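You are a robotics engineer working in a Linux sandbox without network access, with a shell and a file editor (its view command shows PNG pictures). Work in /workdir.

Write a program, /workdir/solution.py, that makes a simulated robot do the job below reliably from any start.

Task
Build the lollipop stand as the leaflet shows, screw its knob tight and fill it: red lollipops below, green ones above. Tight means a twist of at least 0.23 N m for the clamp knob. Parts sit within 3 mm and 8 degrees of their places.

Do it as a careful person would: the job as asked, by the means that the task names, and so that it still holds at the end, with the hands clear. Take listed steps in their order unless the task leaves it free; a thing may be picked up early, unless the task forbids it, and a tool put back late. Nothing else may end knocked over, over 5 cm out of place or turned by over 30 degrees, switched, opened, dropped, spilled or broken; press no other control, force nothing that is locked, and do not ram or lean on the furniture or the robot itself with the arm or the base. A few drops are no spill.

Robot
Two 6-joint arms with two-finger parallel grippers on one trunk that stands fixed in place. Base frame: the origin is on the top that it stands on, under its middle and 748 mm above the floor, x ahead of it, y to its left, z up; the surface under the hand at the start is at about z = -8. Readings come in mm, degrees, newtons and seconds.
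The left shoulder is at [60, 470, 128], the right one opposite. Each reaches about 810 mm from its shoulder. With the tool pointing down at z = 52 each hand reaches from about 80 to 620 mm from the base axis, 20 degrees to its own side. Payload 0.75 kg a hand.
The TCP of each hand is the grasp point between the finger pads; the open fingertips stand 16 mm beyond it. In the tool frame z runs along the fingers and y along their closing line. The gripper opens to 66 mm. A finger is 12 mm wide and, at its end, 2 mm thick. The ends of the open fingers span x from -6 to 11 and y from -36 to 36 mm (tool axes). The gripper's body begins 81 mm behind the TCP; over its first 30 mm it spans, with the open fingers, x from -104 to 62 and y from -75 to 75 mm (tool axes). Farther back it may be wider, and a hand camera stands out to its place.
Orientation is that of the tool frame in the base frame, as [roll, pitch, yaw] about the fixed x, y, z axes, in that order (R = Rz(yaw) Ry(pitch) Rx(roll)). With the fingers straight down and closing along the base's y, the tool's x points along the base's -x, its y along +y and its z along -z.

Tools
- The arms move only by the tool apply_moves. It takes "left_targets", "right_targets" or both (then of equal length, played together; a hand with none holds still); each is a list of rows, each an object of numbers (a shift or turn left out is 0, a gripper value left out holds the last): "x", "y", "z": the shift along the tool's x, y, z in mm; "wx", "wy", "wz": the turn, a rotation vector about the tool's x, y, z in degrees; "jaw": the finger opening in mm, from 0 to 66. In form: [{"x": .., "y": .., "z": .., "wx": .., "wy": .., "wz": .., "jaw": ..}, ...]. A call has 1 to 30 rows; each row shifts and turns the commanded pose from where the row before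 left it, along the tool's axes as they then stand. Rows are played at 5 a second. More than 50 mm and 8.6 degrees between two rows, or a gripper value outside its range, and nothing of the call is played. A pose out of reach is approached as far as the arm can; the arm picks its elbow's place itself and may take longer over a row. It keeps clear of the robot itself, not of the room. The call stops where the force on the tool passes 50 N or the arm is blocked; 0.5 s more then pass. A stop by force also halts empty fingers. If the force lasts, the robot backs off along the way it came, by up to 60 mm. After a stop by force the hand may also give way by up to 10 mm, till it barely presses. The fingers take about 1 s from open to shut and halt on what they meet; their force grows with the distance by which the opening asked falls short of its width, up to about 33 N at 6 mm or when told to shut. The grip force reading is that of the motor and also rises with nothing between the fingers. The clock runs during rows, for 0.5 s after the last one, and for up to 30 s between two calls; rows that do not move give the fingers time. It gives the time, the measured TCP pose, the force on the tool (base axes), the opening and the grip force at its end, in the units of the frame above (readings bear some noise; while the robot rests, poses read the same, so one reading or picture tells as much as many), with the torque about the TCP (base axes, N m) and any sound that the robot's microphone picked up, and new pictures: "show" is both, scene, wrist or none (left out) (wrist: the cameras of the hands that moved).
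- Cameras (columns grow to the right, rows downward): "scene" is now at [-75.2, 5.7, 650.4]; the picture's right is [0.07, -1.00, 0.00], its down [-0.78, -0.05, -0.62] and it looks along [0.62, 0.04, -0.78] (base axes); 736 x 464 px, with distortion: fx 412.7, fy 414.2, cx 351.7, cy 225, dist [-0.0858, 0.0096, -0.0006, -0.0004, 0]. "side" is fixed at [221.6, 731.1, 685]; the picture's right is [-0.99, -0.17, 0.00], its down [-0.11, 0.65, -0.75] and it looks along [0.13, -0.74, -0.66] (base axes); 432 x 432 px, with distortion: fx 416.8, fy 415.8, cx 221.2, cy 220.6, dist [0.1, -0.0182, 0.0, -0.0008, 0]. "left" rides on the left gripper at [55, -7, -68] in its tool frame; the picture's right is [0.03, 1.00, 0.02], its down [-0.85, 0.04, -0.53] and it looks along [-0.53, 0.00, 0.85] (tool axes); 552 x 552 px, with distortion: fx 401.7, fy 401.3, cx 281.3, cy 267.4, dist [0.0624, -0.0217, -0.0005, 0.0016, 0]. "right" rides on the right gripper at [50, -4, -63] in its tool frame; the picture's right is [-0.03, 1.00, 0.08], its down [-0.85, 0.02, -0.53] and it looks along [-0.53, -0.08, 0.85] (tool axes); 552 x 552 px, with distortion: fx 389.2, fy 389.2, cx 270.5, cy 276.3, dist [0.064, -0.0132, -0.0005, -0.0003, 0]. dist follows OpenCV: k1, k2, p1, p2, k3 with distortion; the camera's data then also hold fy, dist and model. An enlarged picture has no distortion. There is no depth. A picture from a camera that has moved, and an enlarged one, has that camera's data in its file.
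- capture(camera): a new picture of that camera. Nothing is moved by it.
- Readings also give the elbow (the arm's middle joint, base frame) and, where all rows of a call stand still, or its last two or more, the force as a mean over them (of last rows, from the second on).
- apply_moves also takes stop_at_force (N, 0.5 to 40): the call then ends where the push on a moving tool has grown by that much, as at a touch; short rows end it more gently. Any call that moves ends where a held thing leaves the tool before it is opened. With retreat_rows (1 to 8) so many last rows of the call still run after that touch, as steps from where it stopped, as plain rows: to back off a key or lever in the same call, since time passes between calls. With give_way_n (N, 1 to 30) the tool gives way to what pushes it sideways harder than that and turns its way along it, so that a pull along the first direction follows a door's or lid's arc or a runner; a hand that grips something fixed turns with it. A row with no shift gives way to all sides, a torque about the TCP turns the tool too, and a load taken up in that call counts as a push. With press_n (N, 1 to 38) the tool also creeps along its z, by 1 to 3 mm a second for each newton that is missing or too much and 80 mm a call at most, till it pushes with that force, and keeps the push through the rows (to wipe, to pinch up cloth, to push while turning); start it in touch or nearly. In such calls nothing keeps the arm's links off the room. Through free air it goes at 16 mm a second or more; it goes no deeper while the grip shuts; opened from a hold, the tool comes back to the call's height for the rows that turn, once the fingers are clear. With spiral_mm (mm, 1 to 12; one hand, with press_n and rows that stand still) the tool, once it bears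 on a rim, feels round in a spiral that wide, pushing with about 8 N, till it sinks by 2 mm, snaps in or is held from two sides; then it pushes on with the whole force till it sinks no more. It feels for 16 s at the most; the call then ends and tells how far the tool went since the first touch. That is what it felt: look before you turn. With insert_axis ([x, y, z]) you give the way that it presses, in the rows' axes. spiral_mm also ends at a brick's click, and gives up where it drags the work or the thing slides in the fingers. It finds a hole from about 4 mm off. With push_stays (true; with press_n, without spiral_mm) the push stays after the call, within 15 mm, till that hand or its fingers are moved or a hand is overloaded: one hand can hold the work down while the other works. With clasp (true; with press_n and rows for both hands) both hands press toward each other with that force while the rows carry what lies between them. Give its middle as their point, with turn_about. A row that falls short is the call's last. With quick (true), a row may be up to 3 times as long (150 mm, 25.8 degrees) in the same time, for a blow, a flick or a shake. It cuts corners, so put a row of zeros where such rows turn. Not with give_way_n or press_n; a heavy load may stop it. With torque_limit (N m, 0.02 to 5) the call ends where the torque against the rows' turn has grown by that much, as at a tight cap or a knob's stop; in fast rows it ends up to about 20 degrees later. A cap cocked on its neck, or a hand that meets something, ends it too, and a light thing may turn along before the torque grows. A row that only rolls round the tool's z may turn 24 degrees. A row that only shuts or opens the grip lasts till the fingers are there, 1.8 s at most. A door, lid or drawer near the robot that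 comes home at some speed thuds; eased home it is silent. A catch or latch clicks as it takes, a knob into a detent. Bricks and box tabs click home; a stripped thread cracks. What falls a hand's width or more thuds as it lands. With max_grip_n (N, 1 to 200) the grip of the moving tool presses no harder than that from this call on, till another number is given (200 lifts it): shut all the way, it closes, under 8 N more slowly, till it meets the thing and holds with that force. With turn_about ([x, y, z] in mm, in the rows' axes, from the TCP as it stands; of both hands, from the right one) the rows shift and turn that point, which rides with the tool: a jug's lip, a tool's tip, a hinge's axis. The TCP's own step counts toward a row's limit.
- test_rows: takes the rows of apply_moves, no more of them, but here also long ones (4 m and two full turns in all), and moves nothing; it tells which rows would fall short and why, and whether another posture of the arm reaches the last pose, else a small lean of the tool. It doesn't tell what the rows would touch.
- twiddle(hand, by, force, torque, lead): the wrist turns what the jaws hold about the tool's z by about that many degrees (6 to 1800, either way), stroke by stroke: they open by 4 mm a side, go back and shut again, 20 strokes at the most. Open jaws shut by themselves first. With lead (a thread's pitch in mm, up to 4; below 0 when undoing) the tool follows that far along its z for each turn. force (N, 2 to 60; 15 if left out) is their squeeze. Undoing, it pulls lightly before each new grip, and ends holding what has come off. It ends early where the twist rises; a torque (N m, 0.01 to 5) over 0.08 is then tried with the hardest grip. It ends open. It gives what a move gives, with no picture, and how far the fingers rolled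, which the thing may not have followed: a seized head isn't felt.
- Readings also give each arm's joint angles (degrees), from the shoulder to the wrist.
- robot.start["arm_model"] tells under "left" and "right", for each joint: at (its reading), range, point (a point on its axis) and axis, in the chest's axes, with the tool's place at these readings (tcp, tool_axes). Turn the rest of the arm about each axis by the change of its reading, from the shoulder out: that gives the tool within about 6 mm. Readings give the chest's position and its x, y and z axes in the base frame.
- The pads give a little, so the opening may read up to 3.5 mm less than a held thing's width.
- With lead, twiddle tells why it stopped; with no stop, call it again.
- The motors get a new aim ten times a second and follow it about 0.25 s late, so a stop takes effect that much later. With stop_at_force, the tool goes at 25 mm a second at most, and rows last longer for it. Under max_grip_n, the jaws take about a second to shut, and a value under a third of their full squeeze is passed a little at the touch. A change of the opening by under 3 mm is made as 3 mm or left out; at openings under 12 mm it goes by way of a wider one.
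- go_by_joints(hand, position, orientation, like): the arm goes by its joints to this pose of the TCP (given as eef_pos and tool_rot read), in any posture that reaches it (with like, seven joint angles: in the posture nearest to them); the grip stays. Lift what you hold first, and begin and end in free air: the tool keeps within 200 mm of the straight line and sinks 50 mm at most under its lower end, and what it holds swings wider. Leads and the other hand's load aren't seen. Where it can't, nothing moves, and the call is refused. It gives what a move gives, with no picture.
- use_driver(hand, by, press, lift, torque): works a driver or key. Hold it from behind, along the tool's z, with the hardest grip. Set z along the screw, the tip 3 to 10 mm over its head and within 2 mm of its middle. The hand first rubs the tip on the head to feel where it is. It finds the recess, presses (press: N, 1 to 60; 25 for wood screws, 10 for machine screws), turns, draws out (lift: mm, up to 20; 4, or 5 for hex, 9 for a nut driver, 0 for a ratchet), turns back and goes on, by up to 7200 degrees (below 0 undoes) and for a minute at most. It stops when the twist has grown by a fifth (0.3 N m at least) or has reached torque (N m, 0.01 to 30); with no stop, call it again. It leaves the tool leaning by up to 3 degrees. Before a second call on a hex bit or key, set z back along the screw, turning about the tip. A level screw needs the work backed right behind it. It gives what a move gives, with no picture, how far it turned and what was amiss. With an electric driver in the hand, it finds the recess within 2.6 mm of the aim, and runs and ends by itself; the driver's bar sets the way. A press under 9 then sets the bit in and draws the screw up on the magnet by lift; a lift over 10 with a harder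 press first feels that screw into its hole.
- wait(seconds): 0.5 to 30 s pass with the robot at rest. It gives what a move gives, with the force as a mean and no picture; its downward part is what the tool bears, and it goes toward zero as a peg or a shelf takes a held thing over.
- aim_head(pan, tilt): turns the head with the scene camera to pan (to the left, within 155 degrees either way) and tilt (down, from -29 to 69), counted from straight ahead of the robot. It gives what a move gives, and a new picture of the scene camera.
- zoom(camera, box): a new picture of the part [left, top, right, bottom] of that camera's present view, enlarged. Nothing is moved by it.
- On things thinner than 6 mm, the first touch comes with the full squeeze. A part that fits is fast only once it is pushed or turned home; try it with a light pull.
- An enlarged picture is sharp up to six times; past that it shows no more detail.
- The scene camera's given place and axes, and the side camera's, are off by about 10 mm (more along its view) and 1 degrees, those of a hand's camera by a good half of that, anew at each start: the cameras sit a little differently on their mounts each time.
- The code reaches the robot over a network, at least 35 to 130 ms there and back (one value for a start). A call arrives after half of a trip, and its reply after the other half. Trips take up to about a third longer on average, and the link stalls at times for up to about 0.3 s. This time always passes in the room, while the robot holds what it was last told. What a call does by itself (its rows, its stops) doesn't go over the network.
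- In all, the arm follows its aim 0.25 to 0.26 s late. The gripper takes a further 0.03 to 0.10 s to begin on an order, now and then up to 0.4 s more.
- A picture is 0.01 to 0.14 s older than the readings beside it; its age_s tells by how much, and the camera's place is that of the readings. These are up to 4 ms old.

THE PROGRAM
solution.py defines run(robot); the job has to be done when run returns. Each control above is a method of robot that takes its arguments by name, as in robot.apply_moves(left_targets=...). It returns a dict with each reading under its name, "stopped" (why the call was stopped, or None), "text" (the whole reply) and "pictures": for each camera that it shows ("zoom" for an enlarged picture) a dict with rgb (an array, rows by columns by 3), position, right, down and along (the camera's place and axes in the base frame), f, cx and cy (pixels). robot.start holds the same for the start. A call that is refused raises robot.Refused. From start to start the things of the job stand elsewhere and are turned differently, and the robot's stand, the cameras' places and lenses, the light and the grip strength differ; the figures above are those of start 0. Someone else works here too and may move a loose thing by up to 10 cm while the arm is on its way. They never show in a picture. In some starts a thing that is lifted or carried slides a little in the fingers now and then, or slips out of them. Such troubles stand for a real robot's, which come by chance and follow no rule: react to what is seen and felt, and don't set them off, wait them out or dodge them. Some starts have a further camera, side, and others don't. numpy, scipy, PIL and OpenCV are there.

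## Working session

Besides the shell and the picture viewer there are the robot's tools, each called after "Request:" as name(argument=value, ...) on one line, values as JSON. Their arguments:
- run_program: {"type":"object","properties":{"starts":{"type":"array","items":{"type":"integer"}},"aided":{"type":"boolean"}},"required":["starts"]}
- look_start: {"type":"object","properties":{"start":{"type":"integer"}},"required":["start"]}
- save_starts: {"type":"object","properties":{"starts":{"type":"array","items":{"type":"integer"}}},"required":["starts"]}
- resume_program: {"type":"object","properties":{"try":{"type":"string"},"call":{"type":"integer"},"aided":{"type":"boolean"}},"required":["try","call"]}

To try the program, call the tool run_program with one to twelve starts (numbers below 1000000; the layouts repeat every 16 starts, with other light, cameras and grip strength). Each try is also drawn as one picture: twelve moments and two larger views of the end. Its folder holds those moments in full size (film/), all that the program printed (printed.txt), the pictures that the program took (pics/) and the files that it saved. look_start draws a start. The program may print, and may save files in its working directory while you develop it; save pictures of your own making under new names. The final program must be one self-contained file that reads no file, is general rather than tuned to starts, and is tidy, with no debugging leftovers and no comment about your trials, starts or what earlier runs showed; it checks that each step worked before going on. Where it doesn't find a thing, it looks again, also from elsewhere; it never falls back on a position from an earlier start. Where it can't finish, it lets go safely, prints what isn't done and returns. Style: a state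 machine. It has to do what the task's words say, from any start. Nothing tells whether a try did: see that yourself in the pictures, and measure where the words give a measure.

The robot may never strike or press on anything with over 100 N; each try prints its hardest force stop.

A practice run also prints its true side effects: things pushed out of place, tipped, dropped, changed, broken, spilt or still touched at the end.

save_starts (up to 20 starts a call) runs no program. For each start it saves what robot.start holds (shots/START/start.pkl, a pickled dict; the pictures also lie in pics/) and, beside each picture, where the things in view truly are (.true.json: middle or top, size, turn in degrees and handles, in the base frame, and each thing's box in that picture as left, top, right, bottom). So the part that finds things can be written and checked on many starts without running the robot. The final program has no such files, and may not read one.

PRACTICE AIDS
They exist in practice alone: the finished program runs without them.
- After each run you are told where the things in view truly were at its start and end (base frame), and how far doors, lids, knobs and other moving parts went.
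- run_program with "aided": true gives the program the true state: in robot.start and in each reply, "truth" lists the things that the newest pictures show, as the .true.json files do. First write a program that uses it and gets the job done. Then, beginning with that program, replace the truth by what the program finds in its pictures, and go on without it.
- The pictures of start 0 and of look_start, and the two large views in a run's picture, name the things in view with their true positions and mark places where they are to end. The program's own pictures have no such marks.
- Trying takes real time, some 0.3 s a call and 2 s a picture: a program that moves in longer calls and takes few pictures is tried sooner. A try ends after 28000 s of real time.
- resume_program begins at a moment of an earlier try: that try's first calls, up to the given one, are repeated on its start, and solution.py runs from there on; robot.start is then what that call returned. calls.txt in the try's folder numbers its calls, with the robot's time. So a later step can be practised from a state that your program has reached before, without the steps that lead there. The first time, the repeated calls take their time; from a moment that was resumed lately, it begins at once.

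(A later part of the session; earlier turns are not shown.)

```bash
cd /workdir/dev; cat src/00_head.py src/50_rig.py src/80_planner.py
```

```text
"""Builds the lollipop stand, screws its knob tight and fills it with lollipops.

The robot first calibrates its joints and cameras on the lollipop heads.  It then keeps a
model of the table, in which every thing is a few convex solids.  The same solids are fitted
to the pictures, tell what hides what, and keep the arms clear.  The class Job at the end of
the file is the state machine.  Lengths are in mm, angles in radians, poses 4 x 4 matrices.
"""
import copy
import functools
import itertools
import math
from collections import Counter, namedtuple

import cv2
import numpy as np
from numpy.linalg import inv, norm
from scipy.optimize import nnls
from scipy.spatial import ConvexHull
from scipy.spatial.transform import Rotation

DEG = math.pi / 180
X, Y, Z = np.eye(3)
RANDOM = np.random.default_rng(0)


class Setback(Exception):
    """A step did not work."""


# ------------------------------------------------------------------- the robot as a whole

BERTH = 10.0    # kept free, beyond the margins, on the way through the air


class Rig:
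    """Both arms and the cameras, and the bodies that the arms must keep clear of."""

    def __init__(self, robot):
        self.robot = robot
        self.arms = [Arm(robot, "left"), Arm(robot, "right")]
        self.table = Body("table", shift(-6 * Z))
        self.room = [self.table, Body("room", np.eye(4))]
        self.room += [Body("mount", arm.shoulder) for arm in self.arms]
        self.things = []
        self.tried = []     # tool poses at which a grip has been tried
        self.head = Picture(robot.aim_head(pan=0, tilt=60)["pictures"]["scene"])

    @property
    def level(self):
        """The height of the table's top."""
        return self.table.place[2]

    def other(self, arm):
        return self.arms[arm is self.arms[0]]

    def nearest(self, place):
        return min(self.arms, key=lambda arm: norm(arm.shoulder[:3, 3] - place))

    def obstacles(self, arm, more=()):
        other = self.other(arm)
        return Crowd([*self.room, *self.things, *other.bodies(), *other.carried(), *more])

    def clearance(self, arm, joints, obstacles, enough=BERTH):
        """The free room round the arm and its load, toward the room and its own upper arm."""
        *moving, forearm, upper_arm = arm.bodies(joints)
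        hand = Crowd(moving + arm.carried(joints))
        enough = hand.gap(Crowd([upper_arm]), hand.gap(obstacles, enough))
        return Crowd([forearm]).gap(obstacles, enough)

    def routes(self, arm, goal):
        """Lists of joint angles that lead the arm to the goal clear of everything."""
        obstacles, start = self.obstacles(arm), arm.joints
        ends = [(end, self.clearance(arm, end, obstacles) - 1) for end in (start, goal)]
        if ends[1][1] < -2:
            return

        def free(a, b):
            stations = np.linspace(a, b, math.ceil(norm(b - a) / (2 * DEG)) + 2)
            for joints in RANDOM.permutation(stations):
                wanted = min(BERTH, *(room + 0.4 * norm(joints - end) / DEG for end, room in ends))
                if self.clearance(arm, joints, obstacles) < wanted:
                    return False
            return True

        def raised(joints, noise):
            """Joint angles with the hand higher and drawn in toward the shoulder."""
            via = joints + RANDOM.normal(size=6) * noise
            via[1:3] += RANDOM.uniform(0.1, 1) * (PARKED - joints)[1:3] * RANDOM.uniform(0.5, 1, 2)
            via[1] -= RANDOM.uniform(0, 15) * DEG
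            return np.clip(via, LOWEST + arm.error, HIGHEST + arm.error)

        if free(start, goal):
            yield [start, goal]
        firsts, seconds = [start], [goal]
        for noise in np.linspace(0, 30 * DEG, 100):
            if free(start, first := raised(start, noise)):
                firsts.append(first)
                if free(first, goal):
                    yield [start, first, goal]
            if free(second := raised(goal, noise), goal):
                seconds.append(second)
                if free(start, second):
                    yield [start, second, goal]
            if min(len(firsts), len(seconds)) > 1 and free(firsts[-1], seconds[-1]):
                yield [start, firsts[-1], seconds[-1], goal]

    def travel(self, arm, goal):
        if abs(goal - arm.joints).max() < 0.7 * DEG:
            return
        if not arm.anchored:
            arm.anchor()
        path = next(filter(arm.allows, itertools.islice(self.routes(arm, goal), 12)), None)
        if path is None:
            raise Setback(f"no free way for the {arm.side} arm")
        arm.trim = np.zeros(6)
        for leg in zip(path, path[1:]):
            arm.follow(leg, FAST)

    def withdraw(self, arm):
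        """Draws a hand out into free air: a load straight up, empty fingers backward."""
        way, obstacles = Z if arm.load else -arm.tool[:3, 2], self.obstacles(arm)
        goal, widest = None, self.clearance(arm, arm.joints, obstacles)
        for length in range(10, 170, 10):
            pose = shift(length * way) @ arm.tool
            joints = arm.reach(pose, -2 * DEG)
            if joints is None or widest >= BERTH:
                break
            room = self.clearance(arm, joints, obstacles)
            if room > widest:
                goal, widest = pose, room
            elif room < min(widest - 1, 1):
                break
        if goal is not None:
            arm.slide(goal)

    def park(self):
        for arm in sorted(self.arms, key=lambda arm: -arm.tool[2, 3]):
            self.travel(arm, PARKED)

    def developed(self, data, arm):
        """A picture just taken by a hand's camera or, with no arm, by the head's."""
        screens = arm.bodies()[:2] if arm else []
        screens += [body for other in self.arms if other is not arm for body in other.bodies()]
        return Picture(data, arm.tool @ arm.camera if arm else self.head.pose, screens, arm)

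    def picture(self, arm=None):
        name = arm.side if arm else "scene"
        return self.developed(self.robot.capture(camera=name)["pictures"][name], arm)

    def close_up(self, place, radius, arm=None):
        """A new, enlarged picture of a ball round the place."""
        lens = arm.lens if arm else self.head
        ways = unit(np.array(list(itertools.product((-1, 0, 1), repeat=3))))
        pixels = lens.pixels(place + radius * ways, arm.tool @ arm.camera if arm else None)
        low = np.clip(pixels.min(0), 0, lens.size - 40).astype(int)
        high = np.clip(pixels.max(0) + 1, low + 40, lens.size).astype(int)
        reply = self.robot.zoom(camera=arm.side if arm else "scene", box=low.tolist() + high.tolist())
        return self.developed(reply["pictures"]["zoom"], arm)

    def viewpoint(self, arm, points, ranges, slopes, eyes=(), more=(), subject=None, count=25):
        """Free joint angles from which the arm's camera sees the points well, with a rating.

        The view should cross those from the other eyes, and keep clear of more bodies."""
        obstacles = self.obstacles(arm, more)
        things = [thing for thing in self.things if thing.kind != "headroom" and thing is not subject]
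        screens = Crowd([*things, *self.other(arm).bodies(), *more])
        middle, options = points.mean(0), []
        for _ in range(60 * count):
            slope, heading = RANDOM.uniform(*slopes) * DEG, RANDOM.uniform(0, 2 * math.pi)
            sight = put(turn(Z * heading) @ turn(Y * slope), X)
            eye = middle - RANDOM.uniform(*ranges) * sight
            camera = pointing(eye, sight) @ turn(Z * RANDOM.uniform(0, 2 * math.pi))
            camera = camera @ turn(-X * RANDOM.uniform(0, 18) * DEG)
            joints = arm.reach(camera @ inv(arm.camera), 3 * DEG)
            if joints is None or self.clearance(arm, joints, obstacles, 2 * BERTH) < 2 * BERTH:
                continue
            seen = arm.lens.covers(points, 25, camera) & ~screens.hides(eye, points)
            seen &= ~Crowd(arm.bodies(joints)[:2]).hides(eye, points, 2)
            effort = 0.04 * abs(joints - arm.joints).max()
            crossing = min([0.8] + [norm(np.cross(sight, unit(middle - other))) for other in eyes])
            options.append((seen.mean() - (0.8 - crossing) - effort, joints))
            if len(options) == count:
                break
        return max(options, key=lambda option: option[0], default=(-math.inf, None))


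# ---------------------------------------------------------------------------- planning

BACK = 55.0     # length of the straight way on which open fingers come and go
HOVER = 20.0    # how far over the post or socket a load is looked at
RESERVE = Body("reserve", np.eye(4))    # round the robot's trunk, which it takes no hand into

# Where on its axis a thing is gripped, how wide it is there, how far beyond the TCP that is, the
# tool's headings and tilts to try as it rests on the table, in degrees, and what the grip costs.
Grip = namedtuple("Grip", "height width bite headings tilts risk", defaults=[0])
GRIPS = {
    "large tier": [Grip(18, 30.2, 8, range(0, 90, 15), (35, 28, 42, 15, 0))],
    "small tier": [Grip(18, 30.2, 7, (45, 30, 60, 0), (0, 15, 30, 42))],
    "sleeve": [Grip(27, 27.0, 5, [0], (0, 15, 30, 42, 52, 65, 90))],
    "knob": [Grip(14, 29.6, 6, [0], (0, 15, 28, 38, 52, 65, 90, 128, 142))],
    **dict.fromkeys(LOLLIPOPS, [
        Grip(0, None, 9, (0, 18, -18, 36, -36), (38, 28, 47, 60, 81, *range(15, -61, -15))),
        Grip(0, None, 11.5, range(-48, 49, 12), range(-70, 111, 15), 0.25),
        Grip(0, None, 11.5, (-62, -55, 55, 62), range(-70, 111, 10), 0.5)]),
}
STICK_GRIPS = [Grip(height, 3.4, bite, [0], tilts) for height in range(-28, -60, -6)
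               for bite, tilts in ((12.5, [0]), (14, (20, -20)), (15.5, (40, -40, 55, -55)))]
SOCKET_GRIP = Grip(18, 12.4, 9, (0, 25, -25, 50, -50), (45, 35, 55))

# A grasp is an arm, the thing's pose in its tool frame, and the width between its fingers.
Grasp = namedtuple("Grasp", "arm hold width risk", defaults=[0])
# A seat is a place in the frame of the part that bears it, and how deep a thing goes in there.
Seat = namedtuple("Seat", "bearer place depth")
# A site is a thing's pose, and the shifts that lead from it into free air.
Site = namedtuple("Site", "pose way seat", defaults=[None])
# A move takes or leaves a thing at a site.
Move = namedtuple("Move", "cost grasp site tool opening")


def grasps(thing, grip, arms, place=0 * Z):
    """The ways to hold the thing with a grip on its axis or at a place beside it."""
    axes = shift(-thing.place) @ thing.pose @ turn(Z * math.atan2(place[1], place[0]))
    if thing.kind in LOLLIPOPS:
        axes = axes @ turn(-Y * LYING)
    for tilt, heading, flip in itertools.product(grip.tilts, grip.headings, (0, math.pi)):
        tool = (shift(thing.outward(place + grip.height * Z)) @ axes @ turn(Z * heading * DEG)
                @ turn(Y * (180 + tilt) * DEG) @ turn(Z * flip) @ shift(-grip.bite * Z))
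        hold = inv(tool) @ thing.pose
        width = grip.width or np.ptp(thing.solids[0].corners @ hold[1, :3])
        for arm in arms:
            yield Grasp(arm, hold, width * thing.scale, grip.risk)


def free_seats(kind, stand):
    """Where on the stand a thing of that kind belongs."""
    if kind in STACK:
        return [Seat(stand[0], STACK[kind] * Z, (POST - STACK[kind]) * stand[0].scale)]
    tier = next(part for part in stand if part.kind == BEARERS[kind])
    seats = [Seat(tier, place + (DISC + STICK) * Z, (SOCKET - DISC) * tier.scale)
             for place in SOCKETS[tier.kind]]
    return [seat for seat in seats
            if all(norm(part.place - seated(seat)[:3, 3]) > HEAD for part in stand)]


def seated(seat):
    return seat.bearer.pose @ shift(seat.place * seat.bearer.scale)


def cheapest(moves):
    return min(filter(None, moves), key=lambda move: move.cost, default=None)


def tightness(room, enough):
    return max(1 - room / enough, 0) ** 2


class Planner:
    """Finds how one thing can be taken, and how it can be brought to a seat or laid down."""

    def __init__(self, rig, thing, seats=(), more=()):
        self.rig, self.thing = rig, thing
        self.others = [other for other in (*rig.room[1:], *rig.things, *more) if other is not thing]
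        self.obstacles = {arm: Crowd(self.others + rig.other(arm).bodies(PARKED))
                          for arm in rig.arms}
        self.grasps = [grasp for grip in GRIPS[thing.kind] for grasp in grasps(thing, grip, rig.arms)]
        self.goals = [Site(seated(seat), [(seat.depth + HOVER) * Z], seat) for seat in seats]
        self.mounts = {}

    def rate(self, grasp, site):
        """The move at the site with that grasp, or None if the arm cannot make it."""
        arm, tool, path = grasp.arm, site.pose @ inv(grasp.hold), []
        if tool[2, 2] > 0:
            return None
        for step in (0 * Z, -BACK * tool[:3, 2], *site.way, site.way[-1] / 2):
            path.append(arm.reach(shift(step) @ tool, 2 * DEG))
            if path[-1] is None or abs(path[-1] - path[0]).max() > 50 * DEG:
                return None
        strain = grasp.risk + 0.7 * tightness(min(map(arm.leeway, path)), 14 * DEG)
        strain += 0.5 * sum(norm((tool - old)[:3] / (0.5, 0.5, 0.5, 12)) < 1 for old in self.rig.tried)
        beneath = Crowd([self.rig.table, RESERVE] + [self.thing.at(site.pose)] * (not arm.load))
        spares, moves = [(18, strain), (9, strain + 0.15)], []
        if norm(tool[:2, 3]) < 100:     # fingers that are wide open keep farther from the trunk
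            spares.append((62 - grasp.width, strain + 0.2))
        if grasp.width < 5:             # a stick, which a finger may nudge
            spares.append((5, strain + 0.5))
        for spare, cost in spares:
            hand = Crowd(arm.bodies(path[0], grasp.width + spare)[:4], -BACK * tool[:3, 2])
            own = hand.gap(beneath, 3)
            room = hand.gap(self.obstacles[arm], 7) if own > 0.2 else 0
            if room > 0.2:
                cost += 0.4 * tightness(own, 3) + tightness(room, 7)
                moves.append(Move(cost, grasp, site, tool, grasp.width + spare))
            if room == 7:
                break
        if not moves:
            return None
        *limbs, upper_arm = arm.bodies(path[0], grasp.width)
        room = Crowd(limbs[:4]).gap(Crowd([upper_arm]), 7)
        for a, b in zip([0 * Z, *site.way], site.way):
            swept = Crowd([limb.at(shift(a) @ limb.pose) for limb in limbs], b - a)
            room = swept.gap(self.obstacles[arm], room)
        move = cheapest(moves)
        return move._replace(cost=move.cost + tightness(room, 7)) if room > 0.2 else None

    def best(self, grasp, sites):
        """The cheapest move at any of the sites, with the thing turned about its axis at will."""
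        best, spins = None, range(0, 360, 90 if self.thing.kind in SOCKETS else 15)
        for spin, site in itertools.product(spins, sites):
            turned = site._replace(pose=site.pose @ turn(Z * spin * DEG))
            best = cheapest([best, self.rate(grasp, turned)])
            if best and best.cost < 0.05:
                break
        return best

    def mount(self, grasp):
        """The move that brings the thing to a seat with that grasp, or None."""
        screws = self.thing.kind != "knob" or grasp.hold[2, 2] < -0.999
        if id(grasp) not in self.mounts:
            self.mounts[id(grasp)] = self.best(grasp, self.goals) if screws else None
        return self.mounts[id(grasp)]

    def options(self, site):
        """The moves that take the thing at the site, and the cheapest pair that mounts it."""
        takes, best, least = [], None, math.inf
        for grasp in self.grasps:
            if least < 0.25 or any(take.cost < 1.5 * grasp.risk for take in takes):
                break
            if take := self.best(grasp, [site]):
                takes.append(take)
                mount = take.cost < least and self.mount(grasp)
                if mount and take.cost + mount.cost < least:
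                    best, least = (take, mount), take.cost + mount.cost
        return sorted(takes, key=lambda take: take.cost), best, least

    def steadying(self, arm):
        """The move by which the arm holds the thing, a tier, by a socket, or None."""
        return cheapest(self.rate(grasp, Site(self.thing.pose, [0 * Z]))
                        for place in SOCKETS[self.thing.kind]
                        for grasp in grasps(self.thing, SOCKET_GRIP, [arm], place))

    def dragging(self):
        """The move that draws the thing, a lollipop, by its stick to where it is freer, or None."""
        thing, others = self.thing, Crowd(self.others)

        def freedom(way):
            return min(Crowd([thing.at(shift(part * way) @ thing.pose)]).gap(others, 35) / part
                       for part in (0.2, 0.4, 0.7, 1))

        ahead = 40 * unit(thing.axis * (1, 1, 0)) + Z
        ways = sorted((put(turn(Z * heading * DEG), ahead) for heading in range(-120, 121, 20)),
                      key=freedom, reverse=True)
        takes = (self.best(grasp, [Site(thing.pose, [Z])]) for grip in STICK_GRIPS
                 for grasp in grasps(thing, grip, self.rig.arms))
        return cheapest(self.rate(take.grasp, take.site._replace(way=[way]))
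                        for take in filter(None, takes) for way in ways[:4])

    def way_out(self):
        """Straight up, or first out from under whatever is not to be moved."""
        fixed = Crowd([other for other in self.others if other.kind not in LOLLIPOPS])
        for length, heading in itertools.product((0, 15, 30, 45, 60, 80), range(0, 360, 30)):
            aside = put(turn(Z * heading * DEG), length * X)
            raised = self.thing.at(shift(aside + 6 * Z) @ self.thing.pose)
            if Crowd([raised], 45 * Z).gap(fixed, 5) > (4 if length else 0.01):
                return [aside + Z, aside + 50 * Z] if length else [50 * Z]
        return [50 * Z]

    def spots(self, slant=0, count=400):
        """Sites on the table with free room round them, first near its middle.

        With a slant, the thing may be off its resting pose by that much, and topple a little."""
        others, kind = Crowd(self.others), self.thing.kind
        for ease in np.linspace(0, 1, count):
            tip = 90 * DEG if self.thing.axis[2] < -0.5 or slant and kind not in SOCKETS else 0
            if kind in LOLLIPOPS:
                tip = LYING + slant * RANDOM.uniform(-0.5, 1)
            place = [250, 0, 0] + RANDOM.uniform(-1, 1, 3) * (130 + 40 * ease, 200 + 200 * ease, 0)
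            pose = turn(Z * RANDOM.uniform(0, 2 * math.pi)) @ turn(Y * tip)
            body = resting(self.thing.at(shift(place) @ pose), self.rig.level + 1.5 + 5 * slant)
            room = 55 - 35 * ease
            if Crowd([body], 200 * Z).gap(others, room) >= room:
                yield Site(body.pose, [40 * Z])

    def lay(self, grasp):
        """A move that lays the thing down as it is held, or None."""
        sites = itertools.chain(*(self.spots(slant * DEG, 200) for slant in (0, 30, 80)))
        return cheapest(itertools.islice(filter(None, (self.best(grasp, [site]) for site in sites)), 6))

    def plan(self):
        """A move that takes the thing and one that mounts it or lays it down better, or None."""
        takes, direct, cost = self.options(Site(self.thing.pose, self.way_out()))
        best, least, tried = direct, cost - 0.5, 0
        for site in self.spots():
            if not takes or least < takes[0].cost + 0.3 + 0.05 * tried:
                break
            for take in (takes[0], takes[RANDOM.integers(len(takes))]):
                if lay := self.best(take.grasp, [site]):
                    onward = min(self.options(site)[2], 3) if self.goals else 0
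                    if take.cost + lay.cost + onward < least:
                        best, least = (take, lay), take.cost + lay.cost + onward
                    tried += 1
                    break
            tried += 0.25
        if takes and not best and (lay := self.lay(takes[0].grasp)):
            best = takes[0], lay
        trace("plan", self.thing.kind, "takes", len(takes), "direct", cost, "tried", tried, *([*[(m.grasp.arm.side, round(m.cost, 2), m.site.pose[:3, 3].round(), m.tool[:3, 2]) for m in best], "axis", best[0].grasp.hold[:3, 2], "width", best[0].grasp.width, "way", *best[0].site.way] if best else []))  # DEV
        return best
```

```bash
cd /workdir/dev; cat src/70_survey.py; cat tt.sh res.sh build.py; ls
```

```text
# ---------------------------------------------------------------- what lies on the table

LOLLIPOPS = ("red", "green")

# How a thing shows from above: the colour, half length and radius of its patch, and the height
# on its axis of the patch's middle.  Then the share of its outline that must fit, and the ways
# it can rest: how far it is tipped, and which headings to try, in degrees.
Look = namedtuple("Look", "kind colour length radius middle enough rests")
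LOOKS = [
    Look("large tier", "yellow", 0, 75, 4, 0.35, {0: range(0, 90, 10), 180: [0, 30, 60]}),
    Look("foot", "red", 0, 61, 9, 0.3, {0: [0, 30, 60]}),
    Look("small tier", "blue", 0, 45, 5, 0.35, {0: range(0, 90, 15), 180: [0, 30, 60]}),
    Look("holder", "wood", 82, 22, 7, 0.3, {0: [0], 90: [0, 180]}),
    Look("sleeve", "dark", 0, 7.5, SLEEVE, 0.5, {0: [0]}),
    Look("knob", "dark", 0, 17, 13, 0.48, {0: [0], 180: [0], 90: range(0, 360, 30)}),
    Look("sleeve", "odd", 7, 14, SLEEVE / 2, 0.5, {90: range(60, 121, 20)}),
]
CELL = 2.5
GRID = np.stack(np.meshgrid(np.arange(-60, 740, CELL), np.arange(-640, 640, CELL), [0]), -1)[:, :, 0]


def colour_map(picture, colour, height, known):
    """Where the colour shows on a level plane, leaving out what the known bodies cover."""
    rgb = picture.colours(GRID + height * Z) + 5
    covered = np.zeros(picture.size[::-1], np.uint8)
    for corners in known.corners + picture.screens.corners:
        if put(inv(picture.pose), corners)[:, 2].min() > 5:
            outline = cv2.convexHull(picture.pixels(corners).round().astype(np.int32))
            cv2.fillConvexPoly(covered, outline, 1)
    covered = cv2.remap(covered, picture.pixels(GRID + height * Z).astype(np.float32), None,
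                        cv2.INTER_NEAREST, borderValue=1)
    free = cv2.dilate(covered, np.ones((3, 3))) == 0
    if colour in ("red", "yellow", "blue"):
        return is_colour(rgb, colour) & free
    plain = is_colour(rgb, "metal") & free
    if not plain.any():
        return plain
    balanced = 128 * rgb / np.median(rgb[plain], axis=0)
    if colour == "wood":
        return is_colour(balanced, "wood") & free
    smooth = np.where(plain[..., None], np.minimum(balanced, 255), 128).astype(np.uint8)
    contrast = np.log(balanced / (cv2.medianBlur(smooth, 27) + 1))
    if colour == "dark":
        return np.clip(-contrast.mean(2) / 0.7, -0.3, 1) * plain
    return np.minimum(norm(contrast, axis=2) / 0.3, 1) * plain


def patches(shown, look, count):
    """The poses on the grid at which the map looks most like the thing's patch."""
    half = math.ceil((look.length + 1.6 * look.radius) / CELL)
    x, y = np.meshgrid(*[np.arange(-half, half + 1) * CELL] * 2)
    headings = np.arange(0, 180, 6 if look.length else 180) * DEG
    matches = []
    for heading in headings:
        c, s = math.cos(heading), math.sin(heading)
        out = np.hypot(np.maximum(abs(c * x + s * y) - look.length, 0), c * y - s * x) / look.radius
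        inside, ring = out < 1, (out > 1.15) & (out < 1.6)
        kernel = inside / inside.sum() - ring / ring.sum()
        matches.append(cv2.filter2D(shown.astype(np.float32), -1, kernel))
    best, which = np.max(matches, 0), np.argmax(matches, 0)
    for _ in range(count):
        cell = np.unravel_index(best.argmax(), best.shape)
        if best[cell] < 0.15:
            return
        trace("patch", look.colour, GRID[cell], best[cell]) if VERBOSE else 0  # DEV
        yield shift(GRID[cell]) @ turn(Z * headings[which[cell]])
        best[norm(GRID - GRID[cell], axis=2) < look.length + 1.5 * look.radius] = 0


def resting(body, level):
    """The body lowered or raised till it rests on the table."""
    return body.at(shift(Z * (level - Crowd([body]).low[:, 2].min())) @ body.pose)


def guesses_at(look, patch, picture, level, scale):
    """The ways in which a thing could rest so as to make that patch in the picture."""
    bearing = picture.bearings(picture.pixels(patch[:3, 3] + (level + look.middle) * Z))
    for tip, headings in look.rests.items():
        for heading in headings:
            pose = patch @ turn(Z * heading * DEG) @ turn(X * tip * DEG)
            body = resting(Body(look.kind, pose, scale), level)
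            middle = body.outward(look.middle * Z)
            yield body.at(shift(picture.on_level(bearing, middle[2]) - middle) @ body.pose)


def extent(body):
    """The middle and the radius of a ball round the body."""
    corners = np.vstack(Crowd([body]).corners)
    middle = (corners.min(0) + corners.max(0)) / 2
    return middle, norm(corners - middle, axis=1).max()


def landmarks(body, count=16):
    """A few points on the upper side of the body, to be kept in view."""
    points = body.rim(body.place + 900 * Z + X)
    return points[np.linspace(0, len(points) - 1, count).astype(int)] + 2 * Z


class Survey:
    """Keeps rig.things true to what the cameras see.  Those in stand are built in."""

    def __init__(self, rig):
        self.rig, self.stand, self.scale = rig, [], None
        self.before = None      # the head's picture at the last survey
        self.inspected = []     # finds that were looked at closely
        self.phantoms = []      # those of them that were not borne out
        self.unsearched = []    # what is left of the present search

    def loose(self, *kinds):
        return [thing for thing in self.rig.things if thing.kind in kinds and thing not in self.stand]

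    def built(self, kind):
        return [thing for thing in self.stand if thing.kind == kind]

    def around(self, *but):
        return Crowd([thing for thing in self.rig.things if thing not in but])

    def burdens(self, thing):
        """The lollipops that lie or lean on the thing, and what a large tier would cover."""
        rising = Crowd([thing.at(shift(6 * Z) @ thing.pose)], 40 * Z)
        found = self.near(rising, LOLLIPOPS, 0.01)
        if thing.kind == "large tier":
            found += self.near(Crowd([thing.at(self.stand[0].pose)], POST * Z), [*STACK, *LOLLIPOPS], 15)
            found += self.near(Crowd([RESERVE]), LOLLIPOPS, 15)
        return [other for other in found if other is not thing]

    def near(self, crowd, kinds, gap):
        """The loose things of those kinds within that gap of the crowd."""
        return [thing for thing in self.loose(*kinds) if crowd.gap(Crowd([thing]), gap) < gap]

    def forget(self, thing):
        for group in (self.rig.things, self.stand):
            if thing in group:
                group.remove(thing)

    def find_leaflet(self, album):
        """Finds the leaflet's board in the head's picture, and then in the hands' as well."""
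        picture, nothing = self.rig.picture(), Crowd([])
        poses = [shift([x, y, self.rig.level]) @ turn(Z * heading * DEG) for x in range(440, 700, 40)
                 for y in range(-300, 301, 60) for heading in (-24, -8, 8, 24)]
        fits = sorted((fit(Body("leaflet", pose), [picture], nothing, (15, 20, 0), 5 * Z, 0.04)
                       for pose in poses), key=lambda result: -result[1])
        rim = landmarks(fits[0][0], 40)
        pictures = [picture, *sorted(album, key=lambda seen: -seen.shows(rim, nothing).sum())[:8]]
        board, _ = best_fit([board for board, _ in fits[:20]], pictures, nothing, (5, 8, 0), Z, 0.03)
        for doubt in (4, 2, 1):
            board, share = fit(board, pictures, nothing, (2 * doubt, 2 * doubt, 0.3),
                               0.5 * doubt * Z, 0.006 * doubt)
        trace("leaflet", board.place, board.scale, share)  # DEV
        self.rig.things.append(board)

    def find(self, look, picture, level):
        """The best fit of a thing that rests at that level, or None."""
        rig, around = self.rig, self.around()
        known = Crowd(rig.things + rig.room[1:])
        shown = colour_map(picture, look.colour, level + look.middle, known)
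        grow, best = 0 if self.scale else 0.05, (None, look.enough)
        for patch in patches(shown, look, 4):
            if not self.may_lie_at(look.kind, patch[:3, 3]):
                continue
            middle = patch[:3, 3] + (level + look.middle) * Z
            close = [rig.close_up(middle, look.length + look.radius + 45, picture.arm)]
            guesses = guesses_at(look, patch, picture, level, self.scale or 1)
            body, _ = best_fit(guesses, close, around, (4, 4, 0), 5 * Z, grow)
            result = fit(body, close, around, (1, 1, 0.5), 2 * Z, grow / 5)
            trace("find", look.kind, result[0].place, result[0].axis, result[0].scale, result[1])  # DEV
            best = max(best, result, key=lambda result: result[1])
            if best[1] > look.enough + 0.12:
                break
        return best[0]

    def add_parts(self, picture, looks):
        for look in looks:
            known = sum(thing.kind == look.kind for thing in self.rig.things)
            for _ in range(known, 2 if look.kind == "holder" else 1):
                if body := self.find(look, picture, self.rig.level):
                    self.rig.things.append(body)
                    if not self.scale:
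                        self.set_scale(body.scale)

    def set_scale(self, scale):
        """Calibration took the table to be one HEAD under the heads; their size corrects that."""
        self.scale = scale
        for body in (self.rig.table, *self.rig.things):
            body.pose = shift(HEAD * (1 - scale) * Z) @ body.pose

    def add_lollipops(self, picture):
        """Adds each new head at the lowest place in its line of sight where there is room."""
        rig = self.rig
        height = rig.level + HEAD * self.scale
        for colour in LOLLIPOPS:
            for bearing in find_heads(picture, colour, height + 10, 0.3):
                heads = [thing.place for thing in rig.things if thing.kind == colour]
                if any(norm(np.cross(put(inv(picture.pose), head), bearing)) < HEAD for head in heads):
                    continue
                around, fixed = self.around(), self.around(*self.loose(*LOLLIPOPS))
                places = picture.on_level(bearing, height + np.arange(0, 125, 3)[:, None])
                places = places[~fixed.hides(picture.eye, places + 9 * Z)]
                heads = (Body(colour + " head", shift(place), self.scale) for place in places)
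                head = next((head for head in heads if has_room(head, fixed, 0.75)), None)
                if head is None or not self.may_lie_at(colour, head.place):
                    continue
                body, share = fit_lollipop([Body(colour, head.pose, self.scale)],
                                           [rig.close_up(head.place, 80, picture.arm)],
                                           around, (2, 2, 0.5), self.stick_ways)
                trace("find", colour, body.place, body.axis, share)  # DEV
                if share > 0.36:
                    rig.things.append(body)

    def renew_lollipops(self, pictures, middle, reach):
        """Replaces the lollipops round the middle by those that several pictures agree on."""
        rig, radius, old = self.rig, HEAD * self.scale, self.loose(*LOLLIPOPS)
        fixed = [thing for thing in rig.things if thing not in old]
        steps = np.arange(-reach, reach, 3.5)
        layer = middle * (1, 1, 0) + np.stack(np.meshgrid(steps, steps, 0), -1).reshape(-1, 3)
        layers = [layer + z * Z for z in np.arange(rig.level + radius, middle[2] + 75, 3.5)]
        heads, new = [], []
        for colour in LOLLIPOPS:
            heads += crossed_heads(colour, self.scale, layers, pictures, fixed + heads)
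        for lollipop in old:
            votes = [head_votes(lollipop.kind, radius, lollipop.place[None], picture,
                                Crowd(fixed + heads), Crowd(heads)) for picture in pictures]
            if sum(votes) < -0.3 or any(norm(head.place - lollipop.place) < 1.6 * radius for head in heads):
                self.forget(lollipop)
        for head in heads:
            guess = Body(head.kind.split()[0], head.pose, self.scale)
            around = Crowd(fixed + [other for other in heads if other is not head])
            new.append(fit_lollipop([guess], pictures, around, 2, self.stick_ways)[0])
        rig.things += new
        return new

    def stick_ways(self, head):
        """The ways in which a stick can point from the head without going into the table."""
        ways = all_ways()
        return ways[head[2] + ways[:, 2] * STICK * self.scale > self.rig.level - 1]

    def add_all(self, picture):
        """Adds what the picture shows and is not yet known, the plainest things first."""
        self.add_parts(picture, [look for look in LOOKS if look.colour in COLOURS])
        if self.scale:
            self.add_lollipops(picture)
            self.add_parts(picture, [look for look in LOOKS if look.colour not in COLOURS])

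    def update(self):
        """With the arms parked: drops the things that have moved, and finds what is missing."""
        picture = self.rig.picture()
        for thing in self.loose(*(look.kind for look in LOOKS), *LOLLIPOPS):
            if self.before and has_moved(thing, self.before, picture):
                self.forget(thing)
        self.before = picture
        if self.stand:
            self.follow_stand(picture)
        for lollipop in self.built("red") + self.built("green"):
            points = lollipop.place + 6 * all_ways(40)
            if (picture.shows(points, self.around(lollipop)).all()
                    and not is_colour(picture.colours(points[None]), lollipop.kind).any()):
                self.forget(lollipop)
        self.add_all(picture)

    def search(self, kind):
        """Looks all over the table with the hands' cameras, till a thing of that kind shows."""
        rig = self.rig
        self.unsearched = self.unsearched or self.hiding_places()
        while self.unsearched:
            place, radius, slopes = self.unsearched.pop(0)
            arm = rig.nearest(place)
            rig.travel(rig.other(arm), PARKED)
            points = place + 20 * Z + all_ways(20) * (radius, radius, 0)
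            _, joints = rig.viewpoint(arm, points, (280, 420), slopes)
            if joints is not None:
                rig.travel(arm, joints)
                self.add_all(rig.picture(arm))
            if self.loose(kind):
                return True
        self.phantoms = []
        return False

    def hiding_places(self):
        """Patches of the table to look at, each with its radius and the slopes of the view."""
        nooks = [foot.outward(65 * way) for foot in self.stand[:1] for way in (X, Y, -X, -Y)]
        nooks += [board.outward([90, y, 0]) for board in self.loose("leaflet") for y in (-200, 200)]
        plains = [np.array([x, y, self.rig.level]) for x in (450, 600, 280, 100)
                  for y in (480, 290, 100, -100, -290, -480)]
        return [(place, 20, (20, 40)) for place in nooks] + [(place, 70, (45, 88)) for place in plains]

    def follow_stand(self, picture):
        """Finds the stand again, wherever it has been pushed or turned."""
        rig, foot = self.rig, self.stand[0]
        if self.fit_stand([rig.close_up(foot.outward(70 * Z), 120)], [foot.pose]):
            return
        marker = (self.built("large tier") or [foot])[0]
        look = next(look for look in LOOKS if look.kind == marker.kind)
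        shown = colour_map(picture, look.colour, marker.place[2] + look.middle, Crowd([]))
        for patch in patches(shown, look, 2):
            pose = shift(rig.level * Z) @ patch
            poses = [pose @ turn(Z * heading * DEG) for heading in range(0, 360, 15)]
            if self.fit_stand([rig.close_up(put(pose, 70 * Z), 140)], poses, 8):
                return
        raise Setback("the stand is not to be seen upright")

    def frame(self, *hidden_by):
        """The foot and the tiers on it as one body, and the crowd of all that may hide it."""
        parts = [part for part in self.stand if part.kind in ("foot", *SOCKETS)]
        return joined(parts), Crowd([*hidden_by, *(set(self.rig.things) - set(parts))])

    def fit_stand(self, pictures, poses, slide=3, hidden_by=()):
        """Moves the stand's model to its best fit near those poses, if there is a good one."""
        frame, around = self.frame(*hidden_by)
        found, share = best_fit([frame.at(pose) for pose in poses], pictures, around,
                                (slide, slide, 0), 3 * Z)
        trace("stand", found.place - frame.place, turn_of(found.pose @ inv(frame.pose))[2] / DEG, share)  # DEV
        if share < 0.35:
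            return False
        for part in self.stand:
            part.pose = found.pose @ inv(frame.pose) @ part.pose
        for colour, kind in BEARERS.items():
            for tier in self.built(kind):
                found, _ = fit(tier, pictures, self.around(tier), 0, 3 * Z)
                for part in (*self.built(colour), tier):
                    part.pose = found.pose @ inv(tier.pose) @ part.pose
        return True

    def on_stand(self, pictures, thing):
        """The pictures centred on the stand, whose heading they then correct."""
        pictures = centred(pictures, *self.frame(thing), 2, 2 * Z)
        if not self.fit_stand(pictures, [self.stand[0].pose], 0.2, [thing]):
            raise Setback("the stand is no longer where it was")
        return pictures

    def views(self, arm, thing, points, pictures, ball, slopes, more=(), least=0):
        """The pictures, with at least so many more from the arm, till two cross at the points."""
        around, middle = self.around(thing), points.mean(0)
        for taken in range(2):
            eyes = [seen.eye for seen in pictures if seen.shows(points, around).mean() > 0.55]
            if taken >= least and views_cross(eyes, middle):
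                break
            rating, joints = self.rig.viewpoint(arm, points, (170, 300), slopes, eyes, more, thing)
            trace("view", arm.side, len(eyes), rating)  # DEV
            if rating < 0.5:
                _, joints = self.rig.viewpoint(arm, points, (170, 480), (10, 85), eyes, more, thing, 60)
            if joints is None:
                raise Setback(f"the {arm.side} hand finds no place to look from")
            self.rig.travel(arm, joints)
            pictures = pictures + [self.rig.close_up(*ball, arm)]
        return pictures

    def refit(self, thing, pictures):
        """The thing fitted anew, and the share that fits.  A stick may have swung far."""
        around = self.around(thing)
        swing = 0 if thing.kind == "knob" else 2.5      # black on black, its tilt does not show
        near = fit(thing, pictures, around, 2.5, swing)
        if thing.kind in LOLLIPOPS:
            ways = all_ways()[angle(all_ways(), -thing.axis) < 60 * DEG]
            far = fit_lollipop([thing], pictures, around, 3, lambda head: ways)
        else:
            far = fit(thing, pictures, around, 5, 3 * swing)
        trace("  refit", near[1], far[1])  # DEV
        found, share = far if far[1] > near[1] + 0.04 else near
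        if thing.kind not in SOCKETS:
            found.pose = shift(found.place - thing.place) @ swung(thing.pose, found.axis)
        return found, share

    def spot(self, thing, pose, arm, slide=(1.5, 1.5, 0)):
        """The thing as the hand's camera sees it near that pose, or None."""
        picture = self.rig.picture(arm)
        found, share = fit(thing.at(pose), [picture], self.around(thing), slide, 0)
        trace("spot", found.place - pose[:3, 3], share)  # DEV
        show("spot", [picture], [found])  # DEV
        return found if share > 0.2 else None

    def inspect(self, thing):
        """Looks at a loose thing from several sides.  Gives it as it truly lies, or None."""
        rig, (middle, radius) = self.rig, extent(thing)
        arm = rig.nearest(thing.place)
        rig.travel(rig.other(arm), PARKED)
        self.inspected.append(copy.copy(thing))
        ball = (thing.place, 90) if thing.kind in LOLLIPOPS else (middle, radius + 35)
        pictures, found = [rig.close_up(*ball)], thing
        if thing.kind in LOLLIPOPS:
            for least in (2, 1):
                pictures = self.views(arm, thing, landmarks(thing), pictures, ball, (35, 85), (), least)
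                alike = [new for new in self.renew_lollipops(pictures, thing.place, 60) if new.kind == thing.kind]
                if found := min(alike, key=lambda new: norm(new.place - thing.place), default=None):
                    break
        else:
            pictures = self.views(arm, thing, landmarks(thing), pictures, ball, (35, 85))
            thing.pose = fit(thing, pictures, self.around(thing), (2, 2, 0), 3 * Z)[0].pose
            self.renew_lollipops(pictures, middle, radius + 15)
        if found and self.confirm(found, pictures):
            return found
        show("phantom", pictures, [thing], ball)  # DEV
        self.forget(found or thing)
        self.phantoms.append(thing)
        return None

    def confirm(self, thing, pictures):
        """Fits how the thing is turned, with each view centred on it.  Tells whether it fits."""
        around = self.around(thing)
        pictures = centred(pictures, thing, around, 1)
        headings = range(0, 90, 10) if thing.kind == "foot" else [0]
        guesses = [thing.at(thing.pose @ turn(Z * heading * DEG)) for heading in headings]
        found, share = best_fit(guesses, pictures, around, (0.3, 0.3, 0),
                                1 if thing.kind in LOLLIPOPS else 3 * Z)
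        trace("inspect", thing.kind, found.place, found.place - self.inspected[-1].place, found.axis, angle(found.axis, self.inspected[-1].axis) / DEG, turn_of(found.pose)[2] / DEG, len(pictures), share)  # DEV
        show("inspect", pictures, [found] + [o for o in self.rig.things if o is not thing], (extent(found)[0], extent(found)[1] + 15))  # DEV
        thing.pose = found.pose
        return share > 0.35 and any(picture.arm for picture in pictures)

    def visits(self, thing):
        """How often the thing has been inspected where it lies."""
        return sum(other.kind == thing.kind and norm(other.place - thing.place) < 18
                   for other in self.inspected)

    def may_lie_at(self, kind, place):
        """Whether the place is over the table, and no find there has turned out to be false."""
        on_table = -60 < place[0] < 780 and abs(place[1]) < 660
        return on_table and not any(kind == other.kind and norm((place - other.place)[:2]) < 15
                                    for other in self.phantoms)


def has_moved(thing, before, now):
    """Whether two pictures from one place differ along the thing's outline."""
    points = thing.rim(now.eye)
    change = np.log((now.colours(points[None]) + 15) / (before.colours(points[None]) + 15))
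    lighting = np.median(np.log((now.rgb[::8, ::8] + 15.0) / (before.rgb[::8, ::8] + 15.0)), axis=(0, 1))
    return (norm(change - lighting, axis=2) > 0.3).mean() > 0.1


#!/bin/bash
# tt.sh FOLDER LO HI [width]: trace between calls
awk -v lo=$2 -v hi=$3 '{n=substr($1,2)+0; if(n>=lo&&n<=hi)print}' /workdir/runs/$1/trace.txt | grep -v -e "  arrive" -e "STATE choose" -e "  refit" | sed -E 's/ t[0-9]+ c[0-9]+\]/]/; s/  +/ /g' | cut -c1-${4:-170}
#!/bin/bash
# res.sh FOLDER N [code]
cd /workdir/dev; python3 build.py dev "def run(robot):
    job = resume(robot, '$1', $2)
    $3
    job.run()"
"""build.py final | dev [experiment.py] [resume FOLDER N]"""
import glob,sys,re
src=''.join(open(f).read() for f in sorted(glob.glob('/workdir/dev/src/*.py')))
a=sys.argv[1:]
if a[0]=='final':
    out=''.join(l for l in src.splitlines(True) if '# DEV' not in l).rstrip()+'\n'
else:
    out=src+'\n\n'+open('/workdir/dev/devtools.py').read()
    open('/workdir/dev/lib.py','w').write(out)
    if a[0]=='lib': sys.exit()
    for x in a[1:]:
        if x.endswith('.py'): out+=open('/workdir/dev/'+x).read()
        else: out+='\n'+x+'\n'
compile(out,'solution.py','exec')
open('/workdir/solution.py','w').write(out)
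print(len(out.splitlines()),'lines')
a.txt
b.txt
ba.pkl
build.py
calls.py
cam.py
dbg
devtools.py
e.py
e1.py
e2.py
e3.py
ed.py
gr.py
kin.py
lag.pkl
lib.py
ls_truth.py
m.png
mont.py
moves.pkl
old
oor.py
pic.py
res.sh
res2.sh
rp.py
sm.py
src
t1.py
t10.py
t10b.py
t11.py
t12.py
t13.py
t14.py
t15.py
t16.py
t17.py
t18.py
t19.py
t2.py
t20.py
t21.py
t22.py
t23.py
t24.py
t25.py
t26.py
t27.py
t28.py
t29.py
t3.py
t30.py
t31.py
t32.py
t33.py
t34.py
t35.py
t36.py
t37.py
t38.py
t39.py
t4.py
t40.py
t41.py
t42.py
t43.py
t44.py
t45.py
t46.py
t47.py
t48.py
t49.py
t5.py
t50.py
t51.py
t52.py
t53.py
t54.py
t55.py
t56.py
t57.py
t58.py
t6.py
t7.py
t8.py
t9.py
t9b.py
tr.py
tt.sh
x1.py
x2.py
x3.py
x_g.py
x_head.py
x_p.py
xg.sh
```

```bash
cd /workdir/dev; cat devtools.py; cat t46.py; grep -n "SETBACK" ../runs/067_start15/trace.txt | head -5; grep -n "SETBACK" ../runs/067_start148/trace.txt | head -8
```

```text
# ---- development aids (never part of the final program)
import os, pickle, time, sys, traceback
np.set_printoptions(precision=2, suppress=True, linewidth=220)
cv2.setNumThreads(1)
_REC = None
def trace(*a):
    s = ' '.join(('%.2f' % x) if isinstance(x, (float, np.floating)) else str(x) for x in a).replace('np.float64', '').replace('np.int64', '')
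    if _REC is None or _REC.robot is None: print('[%s]' % (_REC.n if _REC else ''), s)
    else:
        with open('trace.txt', 'a') as f: f.write('[%d t%.0f c%.0f] %s\n' % (_REC.n, _REC.t, time.process_time(), s))
def _pack(r):
    r = dict(r); r['pictures'] = {k: dict(p, rgb=cv2.imencode('.png', np.ascontiguousarray(p['rgb']), [cv2.IMWRITE_PNG_COMPRESSION, 1])[1]) for k, p in (r.get('pictures') or {}).items()}
    return r
def _unpack(r):
    r = dict(r); r['pictures'] = {k: dict(p, rgb=cv2.imdecode(p['rgb'], 1)) for k, p in r['pictures'].items()}
    return r
def load_call(folder, n):
    name, k, r = pickle.load(open('%s/rec/%04d.pkl' % (folder, n), 'rb'))
    return name, k, (_unpack(r) if isinstance(r, dict) else r)
class EndOfRecord(BaseException): pass
class Recorder:
    """Records every call of the real robot, or replays a record (robot=None)."""
    def __init__(s, robot, folder='.', n=0):
        global _REC
        _REC = s; s.robot, s.folder, s.n, s.t = robot, folder, n, 0
        if robot is None:
            s.Refused = type('Refused', (Exception,), {}); s.start = load_call(folder, n)[2]
        else:
            os.makedirs('rec', exist_ok=True); s.Refused = robot.Refused; s.start = robot.start; s._save('start', {}, robot.start)
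        s.last = s.start
    def _save(s, name, k, r):
        pickle.dump((name, k, _pack(r) if isinstance(r, dict) else r), open('rec/%04d.pkl' % s.n, 'wb'))
    def __reduce__(s): return (int, ())
    def __getattr__(s, name):
        def call(**k):
            s.n += 1
            if s.robot is None:
                if not os.path.exists('%s/rec/%04d.pkl' % (s.folder, s.n)): raise EndOfRecord()
                nm, k0, r = load_call(s.folder, s.n)
                if nm != name: raise EndOfRecord('diverged at %d: %s for %s' % (s.n, name, nm))
                if isinstance(r, str): raise s.Refused(r)
            else:
                try: r = getattr(s.robot, name)(**k)
                except s.Refused as e:
                    s._save(name, k, str(e)); trace('REFUSED', name, e); raise
                s._save(name, k, r)
            s.t = r.get('t', s.t); s.last = r
            return r
        return call
class _P(pickle.Pickler):
    def persistent_id(s, o):
        if isinstance(o, Recorder): return ('robot',)
        if isinstance(o, type) and globals().get(o.__name__) is o: return ('class', o.__name__)
        if isinstance(o, list):
            for k, v in SHAPES.items():
                if v is o: return ('shape', k)
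        if o is RANDOM: return ('random',)
class _U(pickle.Unpickler):
    def persistent_load(s, p):
        return _REC if p[0] == 'robot' else RANDOM if p[0] == 'random' else SHAPES[p[1]] if p[0] == 'shape' else globals()[p[1]]
def snapshot(obj):
    if _REC is not None and _REC.robot is not None:
        _P(open('rec/state%04d.pkl' % _REC.n, 'wb')).dump((obj, RANDOM.bit_generator.state))
def restore(folder, n):
    obj, RANDOM.bit_generator.state = _U(open('%s/rec/state%04d.pkl' % (folder, n), 'rb')).load()
    return obj


NAMES={'large tier':'large tier','small tier':'small tier','spacer sleeve':'sleeve','clamp knob':'knob','lollipop stand foot':'foot','red lollipop':'red','green lollipop':'green','lollipop holder':'holder','leaflet':'leaflet'}
def truth_bodies(T, s=None):
    out=[]
    s = s or [t['size'][0] for t in T if t['name']=='large tier'][0]/150
    for t in T:
        k=NAMES[t['name']]; c=np.array([*t['centre'][:2],t['foot_top_z'][0]]); P=shift(c)@turn(Z*t['yaw']*DEG)
        if k=='leaflet':
            w=t['size'][0]/420; P=P@turn(Z*90*DEG)
            if P[0,0]<0: P=P@turn(Z*np.pi)
            out.append(Body(k,P@shift(-X*96.5*w),w))
        elif k in('red','green'): out.append(Body(k,shift(t['centre'])@shift(Z*4),s))
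        else: out.append(Body(k,P,s))
    return out


def overlay(p, bodies, crop=None, size=None, dots=True):
    im=np.ascontiguousarray(p.rgb[...,::-1]); k=1; o=np.zeros(2)
    if crop is not None:
        c,r=crop; u=p.pixels(np.asarray(c,float)); w=r*p.focal[0]/max(put(inv(p.pose),np.asarray(c,float))[2],1); k=size/2/w; o=u-w
        im=cv2.warpAffine(im,np.array([[k,0,-k*o[0]],[0,k,-k*o[1]]]),(size,size),flags=cv2.INTER_CUBIC)
    else: im=im.copy()
    C=Crowd(bodies)
    for b in bodies if dots else []:
        for s in b.solids:
            if not s.colour: continue
            P=b.outward(s.outline(b.inward(p.eye))[0]); P=P[~C.hides(p.eye,P)]
            for u in (p.pixels(P)-o)*k:
                if abs(u).max()<3000: cv2.circle(im,tuple(np.round(u*8).astype(int)),7,(255,255,0) if s.colour!='blue' else (0,255,255),-1,cv2.LINE_AA,3)
    return im


VERBOSE=False
def show(name, pictures, bodies, ball=None):
    if _REC is None or not pictures: return
    c, r = ball or extent(joined(bodies)); r += 12
    ims = [overlay(p, bodies, (c, r), 520) for p in pictures]
    d = 'dbg' if _REC.robot is not None else '/workdir/dev/dbg'
    os.makedirs(d, exist_ok=True)
    im = np.hstack(ims); cv2.putText(im, '%d %s' % (_REC.n, name), (5, 18), 0, 0.6, (255, 0, 255), 2)
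    cv2.imwrite('%s/%04d_%s.jpg' % (d, _REC.n, name), im, [cv2.IMWRITE_JPEG_QUALITY, 92])
def checkpoint(job): pass
def resume(robot, folder, n):
    Recorder(robot, n=n); job = restore('/workdir/runs/' + folder, n)
    for a in job.rig.arms:
        if not hasattr(a, 'nominal'): a.nominal = shift([60, 470 if a.side == 'left' else -470, 127.9])
        if 'left_eef_pos' in robot.start: a.note(robot.start)
    return job
def resume_any(robot, moments):
    """moments: (folder, n); picks the one whose recorded readings are those of robot.start"""
    def miss(m):
        n = m[1]
        while 'left_eef_pos' not in (r := load_call('/workdir/runs/' + m[0], n)[2]): n -= 1
        s = robot.start if 'left_eef_pos' in robot.start else robot.test_rows(left_targets=[{'x': 0}])
        return sum(norm(np.subtract(r[k], s[k])) for k in ('left_eef_pos', 'right_eef_pos')) if 'left_eef_pos' in s else 0
    here = os.path.basename(os.getcwd()).split('_')[-1]
    moments = [m for m in moments if m[0].split('_')[-1] == here]
    return resume(robot, *(moments[0] if len(moments) == 1 else min(moments, key=miss)))
import sys
from lib import *
f,side,lo,hi=sys.argv[1:5]; out=[]; last=None
for n in range(int(lo),int(hi)+1):
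    nm,k,r=pickle.load(open('/workdir/runs/%s/rec/%04d.pkl'%(f,n),'rb'))
    if isinstance(r,dict) and 'left_grip_width' in r and side+'_targets' in k:
        row=k[side+'_targets'][0]; p=np.array(r[side+'_eef_pos'])
        t=min((t for t in r.get('truth') or [] if t['name'][-8:]=='lollipop'),key=lambda t:norm(t['centre']-p),default=None); t=t and (t['centre'],t['yaw'])
        s='%s>%.1f/%.1f%s'%(round(row['jaw'],1) if 'jaw' in row else '\n%d mv %s F%s '%(n,r[side+'_eef_pos'],r[side+'_force']),r[side+'_grip_width'],r[side+'_finger_force'],'!' if r['stopped'] else '')
        if t!=last and (last is None or t is None or norm(np.subtract(t[0],last[0]))>1.5): s+=' T%s'%(t and np.array(t[0]).astype(int)); last=t
        out.append(s+(' '+r['heard'] if r.get('heard') else ''))
print(' '.join(out))
435:[965 t1400 c109] SETBACK no free way for the right arm 
455:[985 t1414 c110] SETBACK no free way for the right arm 
470:[997 t1414 c111] SETBACK no free way for the right arm 
485:[1009 t1414 c112] SETBACK no free way for the right arm 
500:[1021 t1414 c112] SETBACK no free way for the right arm 
320:[734 t1046 c76] SETBACK the fingers did not close on the red 
462:[1001 t1477 c121] SETBACK the fingers did not close on the green 
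513:[1120 t1657 c137] SETBACK no free way for the right arm 
528:[1134 t1667 c138] SETBACK no free way for the right arm 
543:[1146 t1667 c138] SETBACK no free way for the right arm 
558:[1158 t1667 c139] SETBACK no free way for the right arm 
573:[1170 t1667 c139] SETBACK no free way for the right arm 
588:[1182 t1667 c140] SETBACK no free way for the right arm 
```

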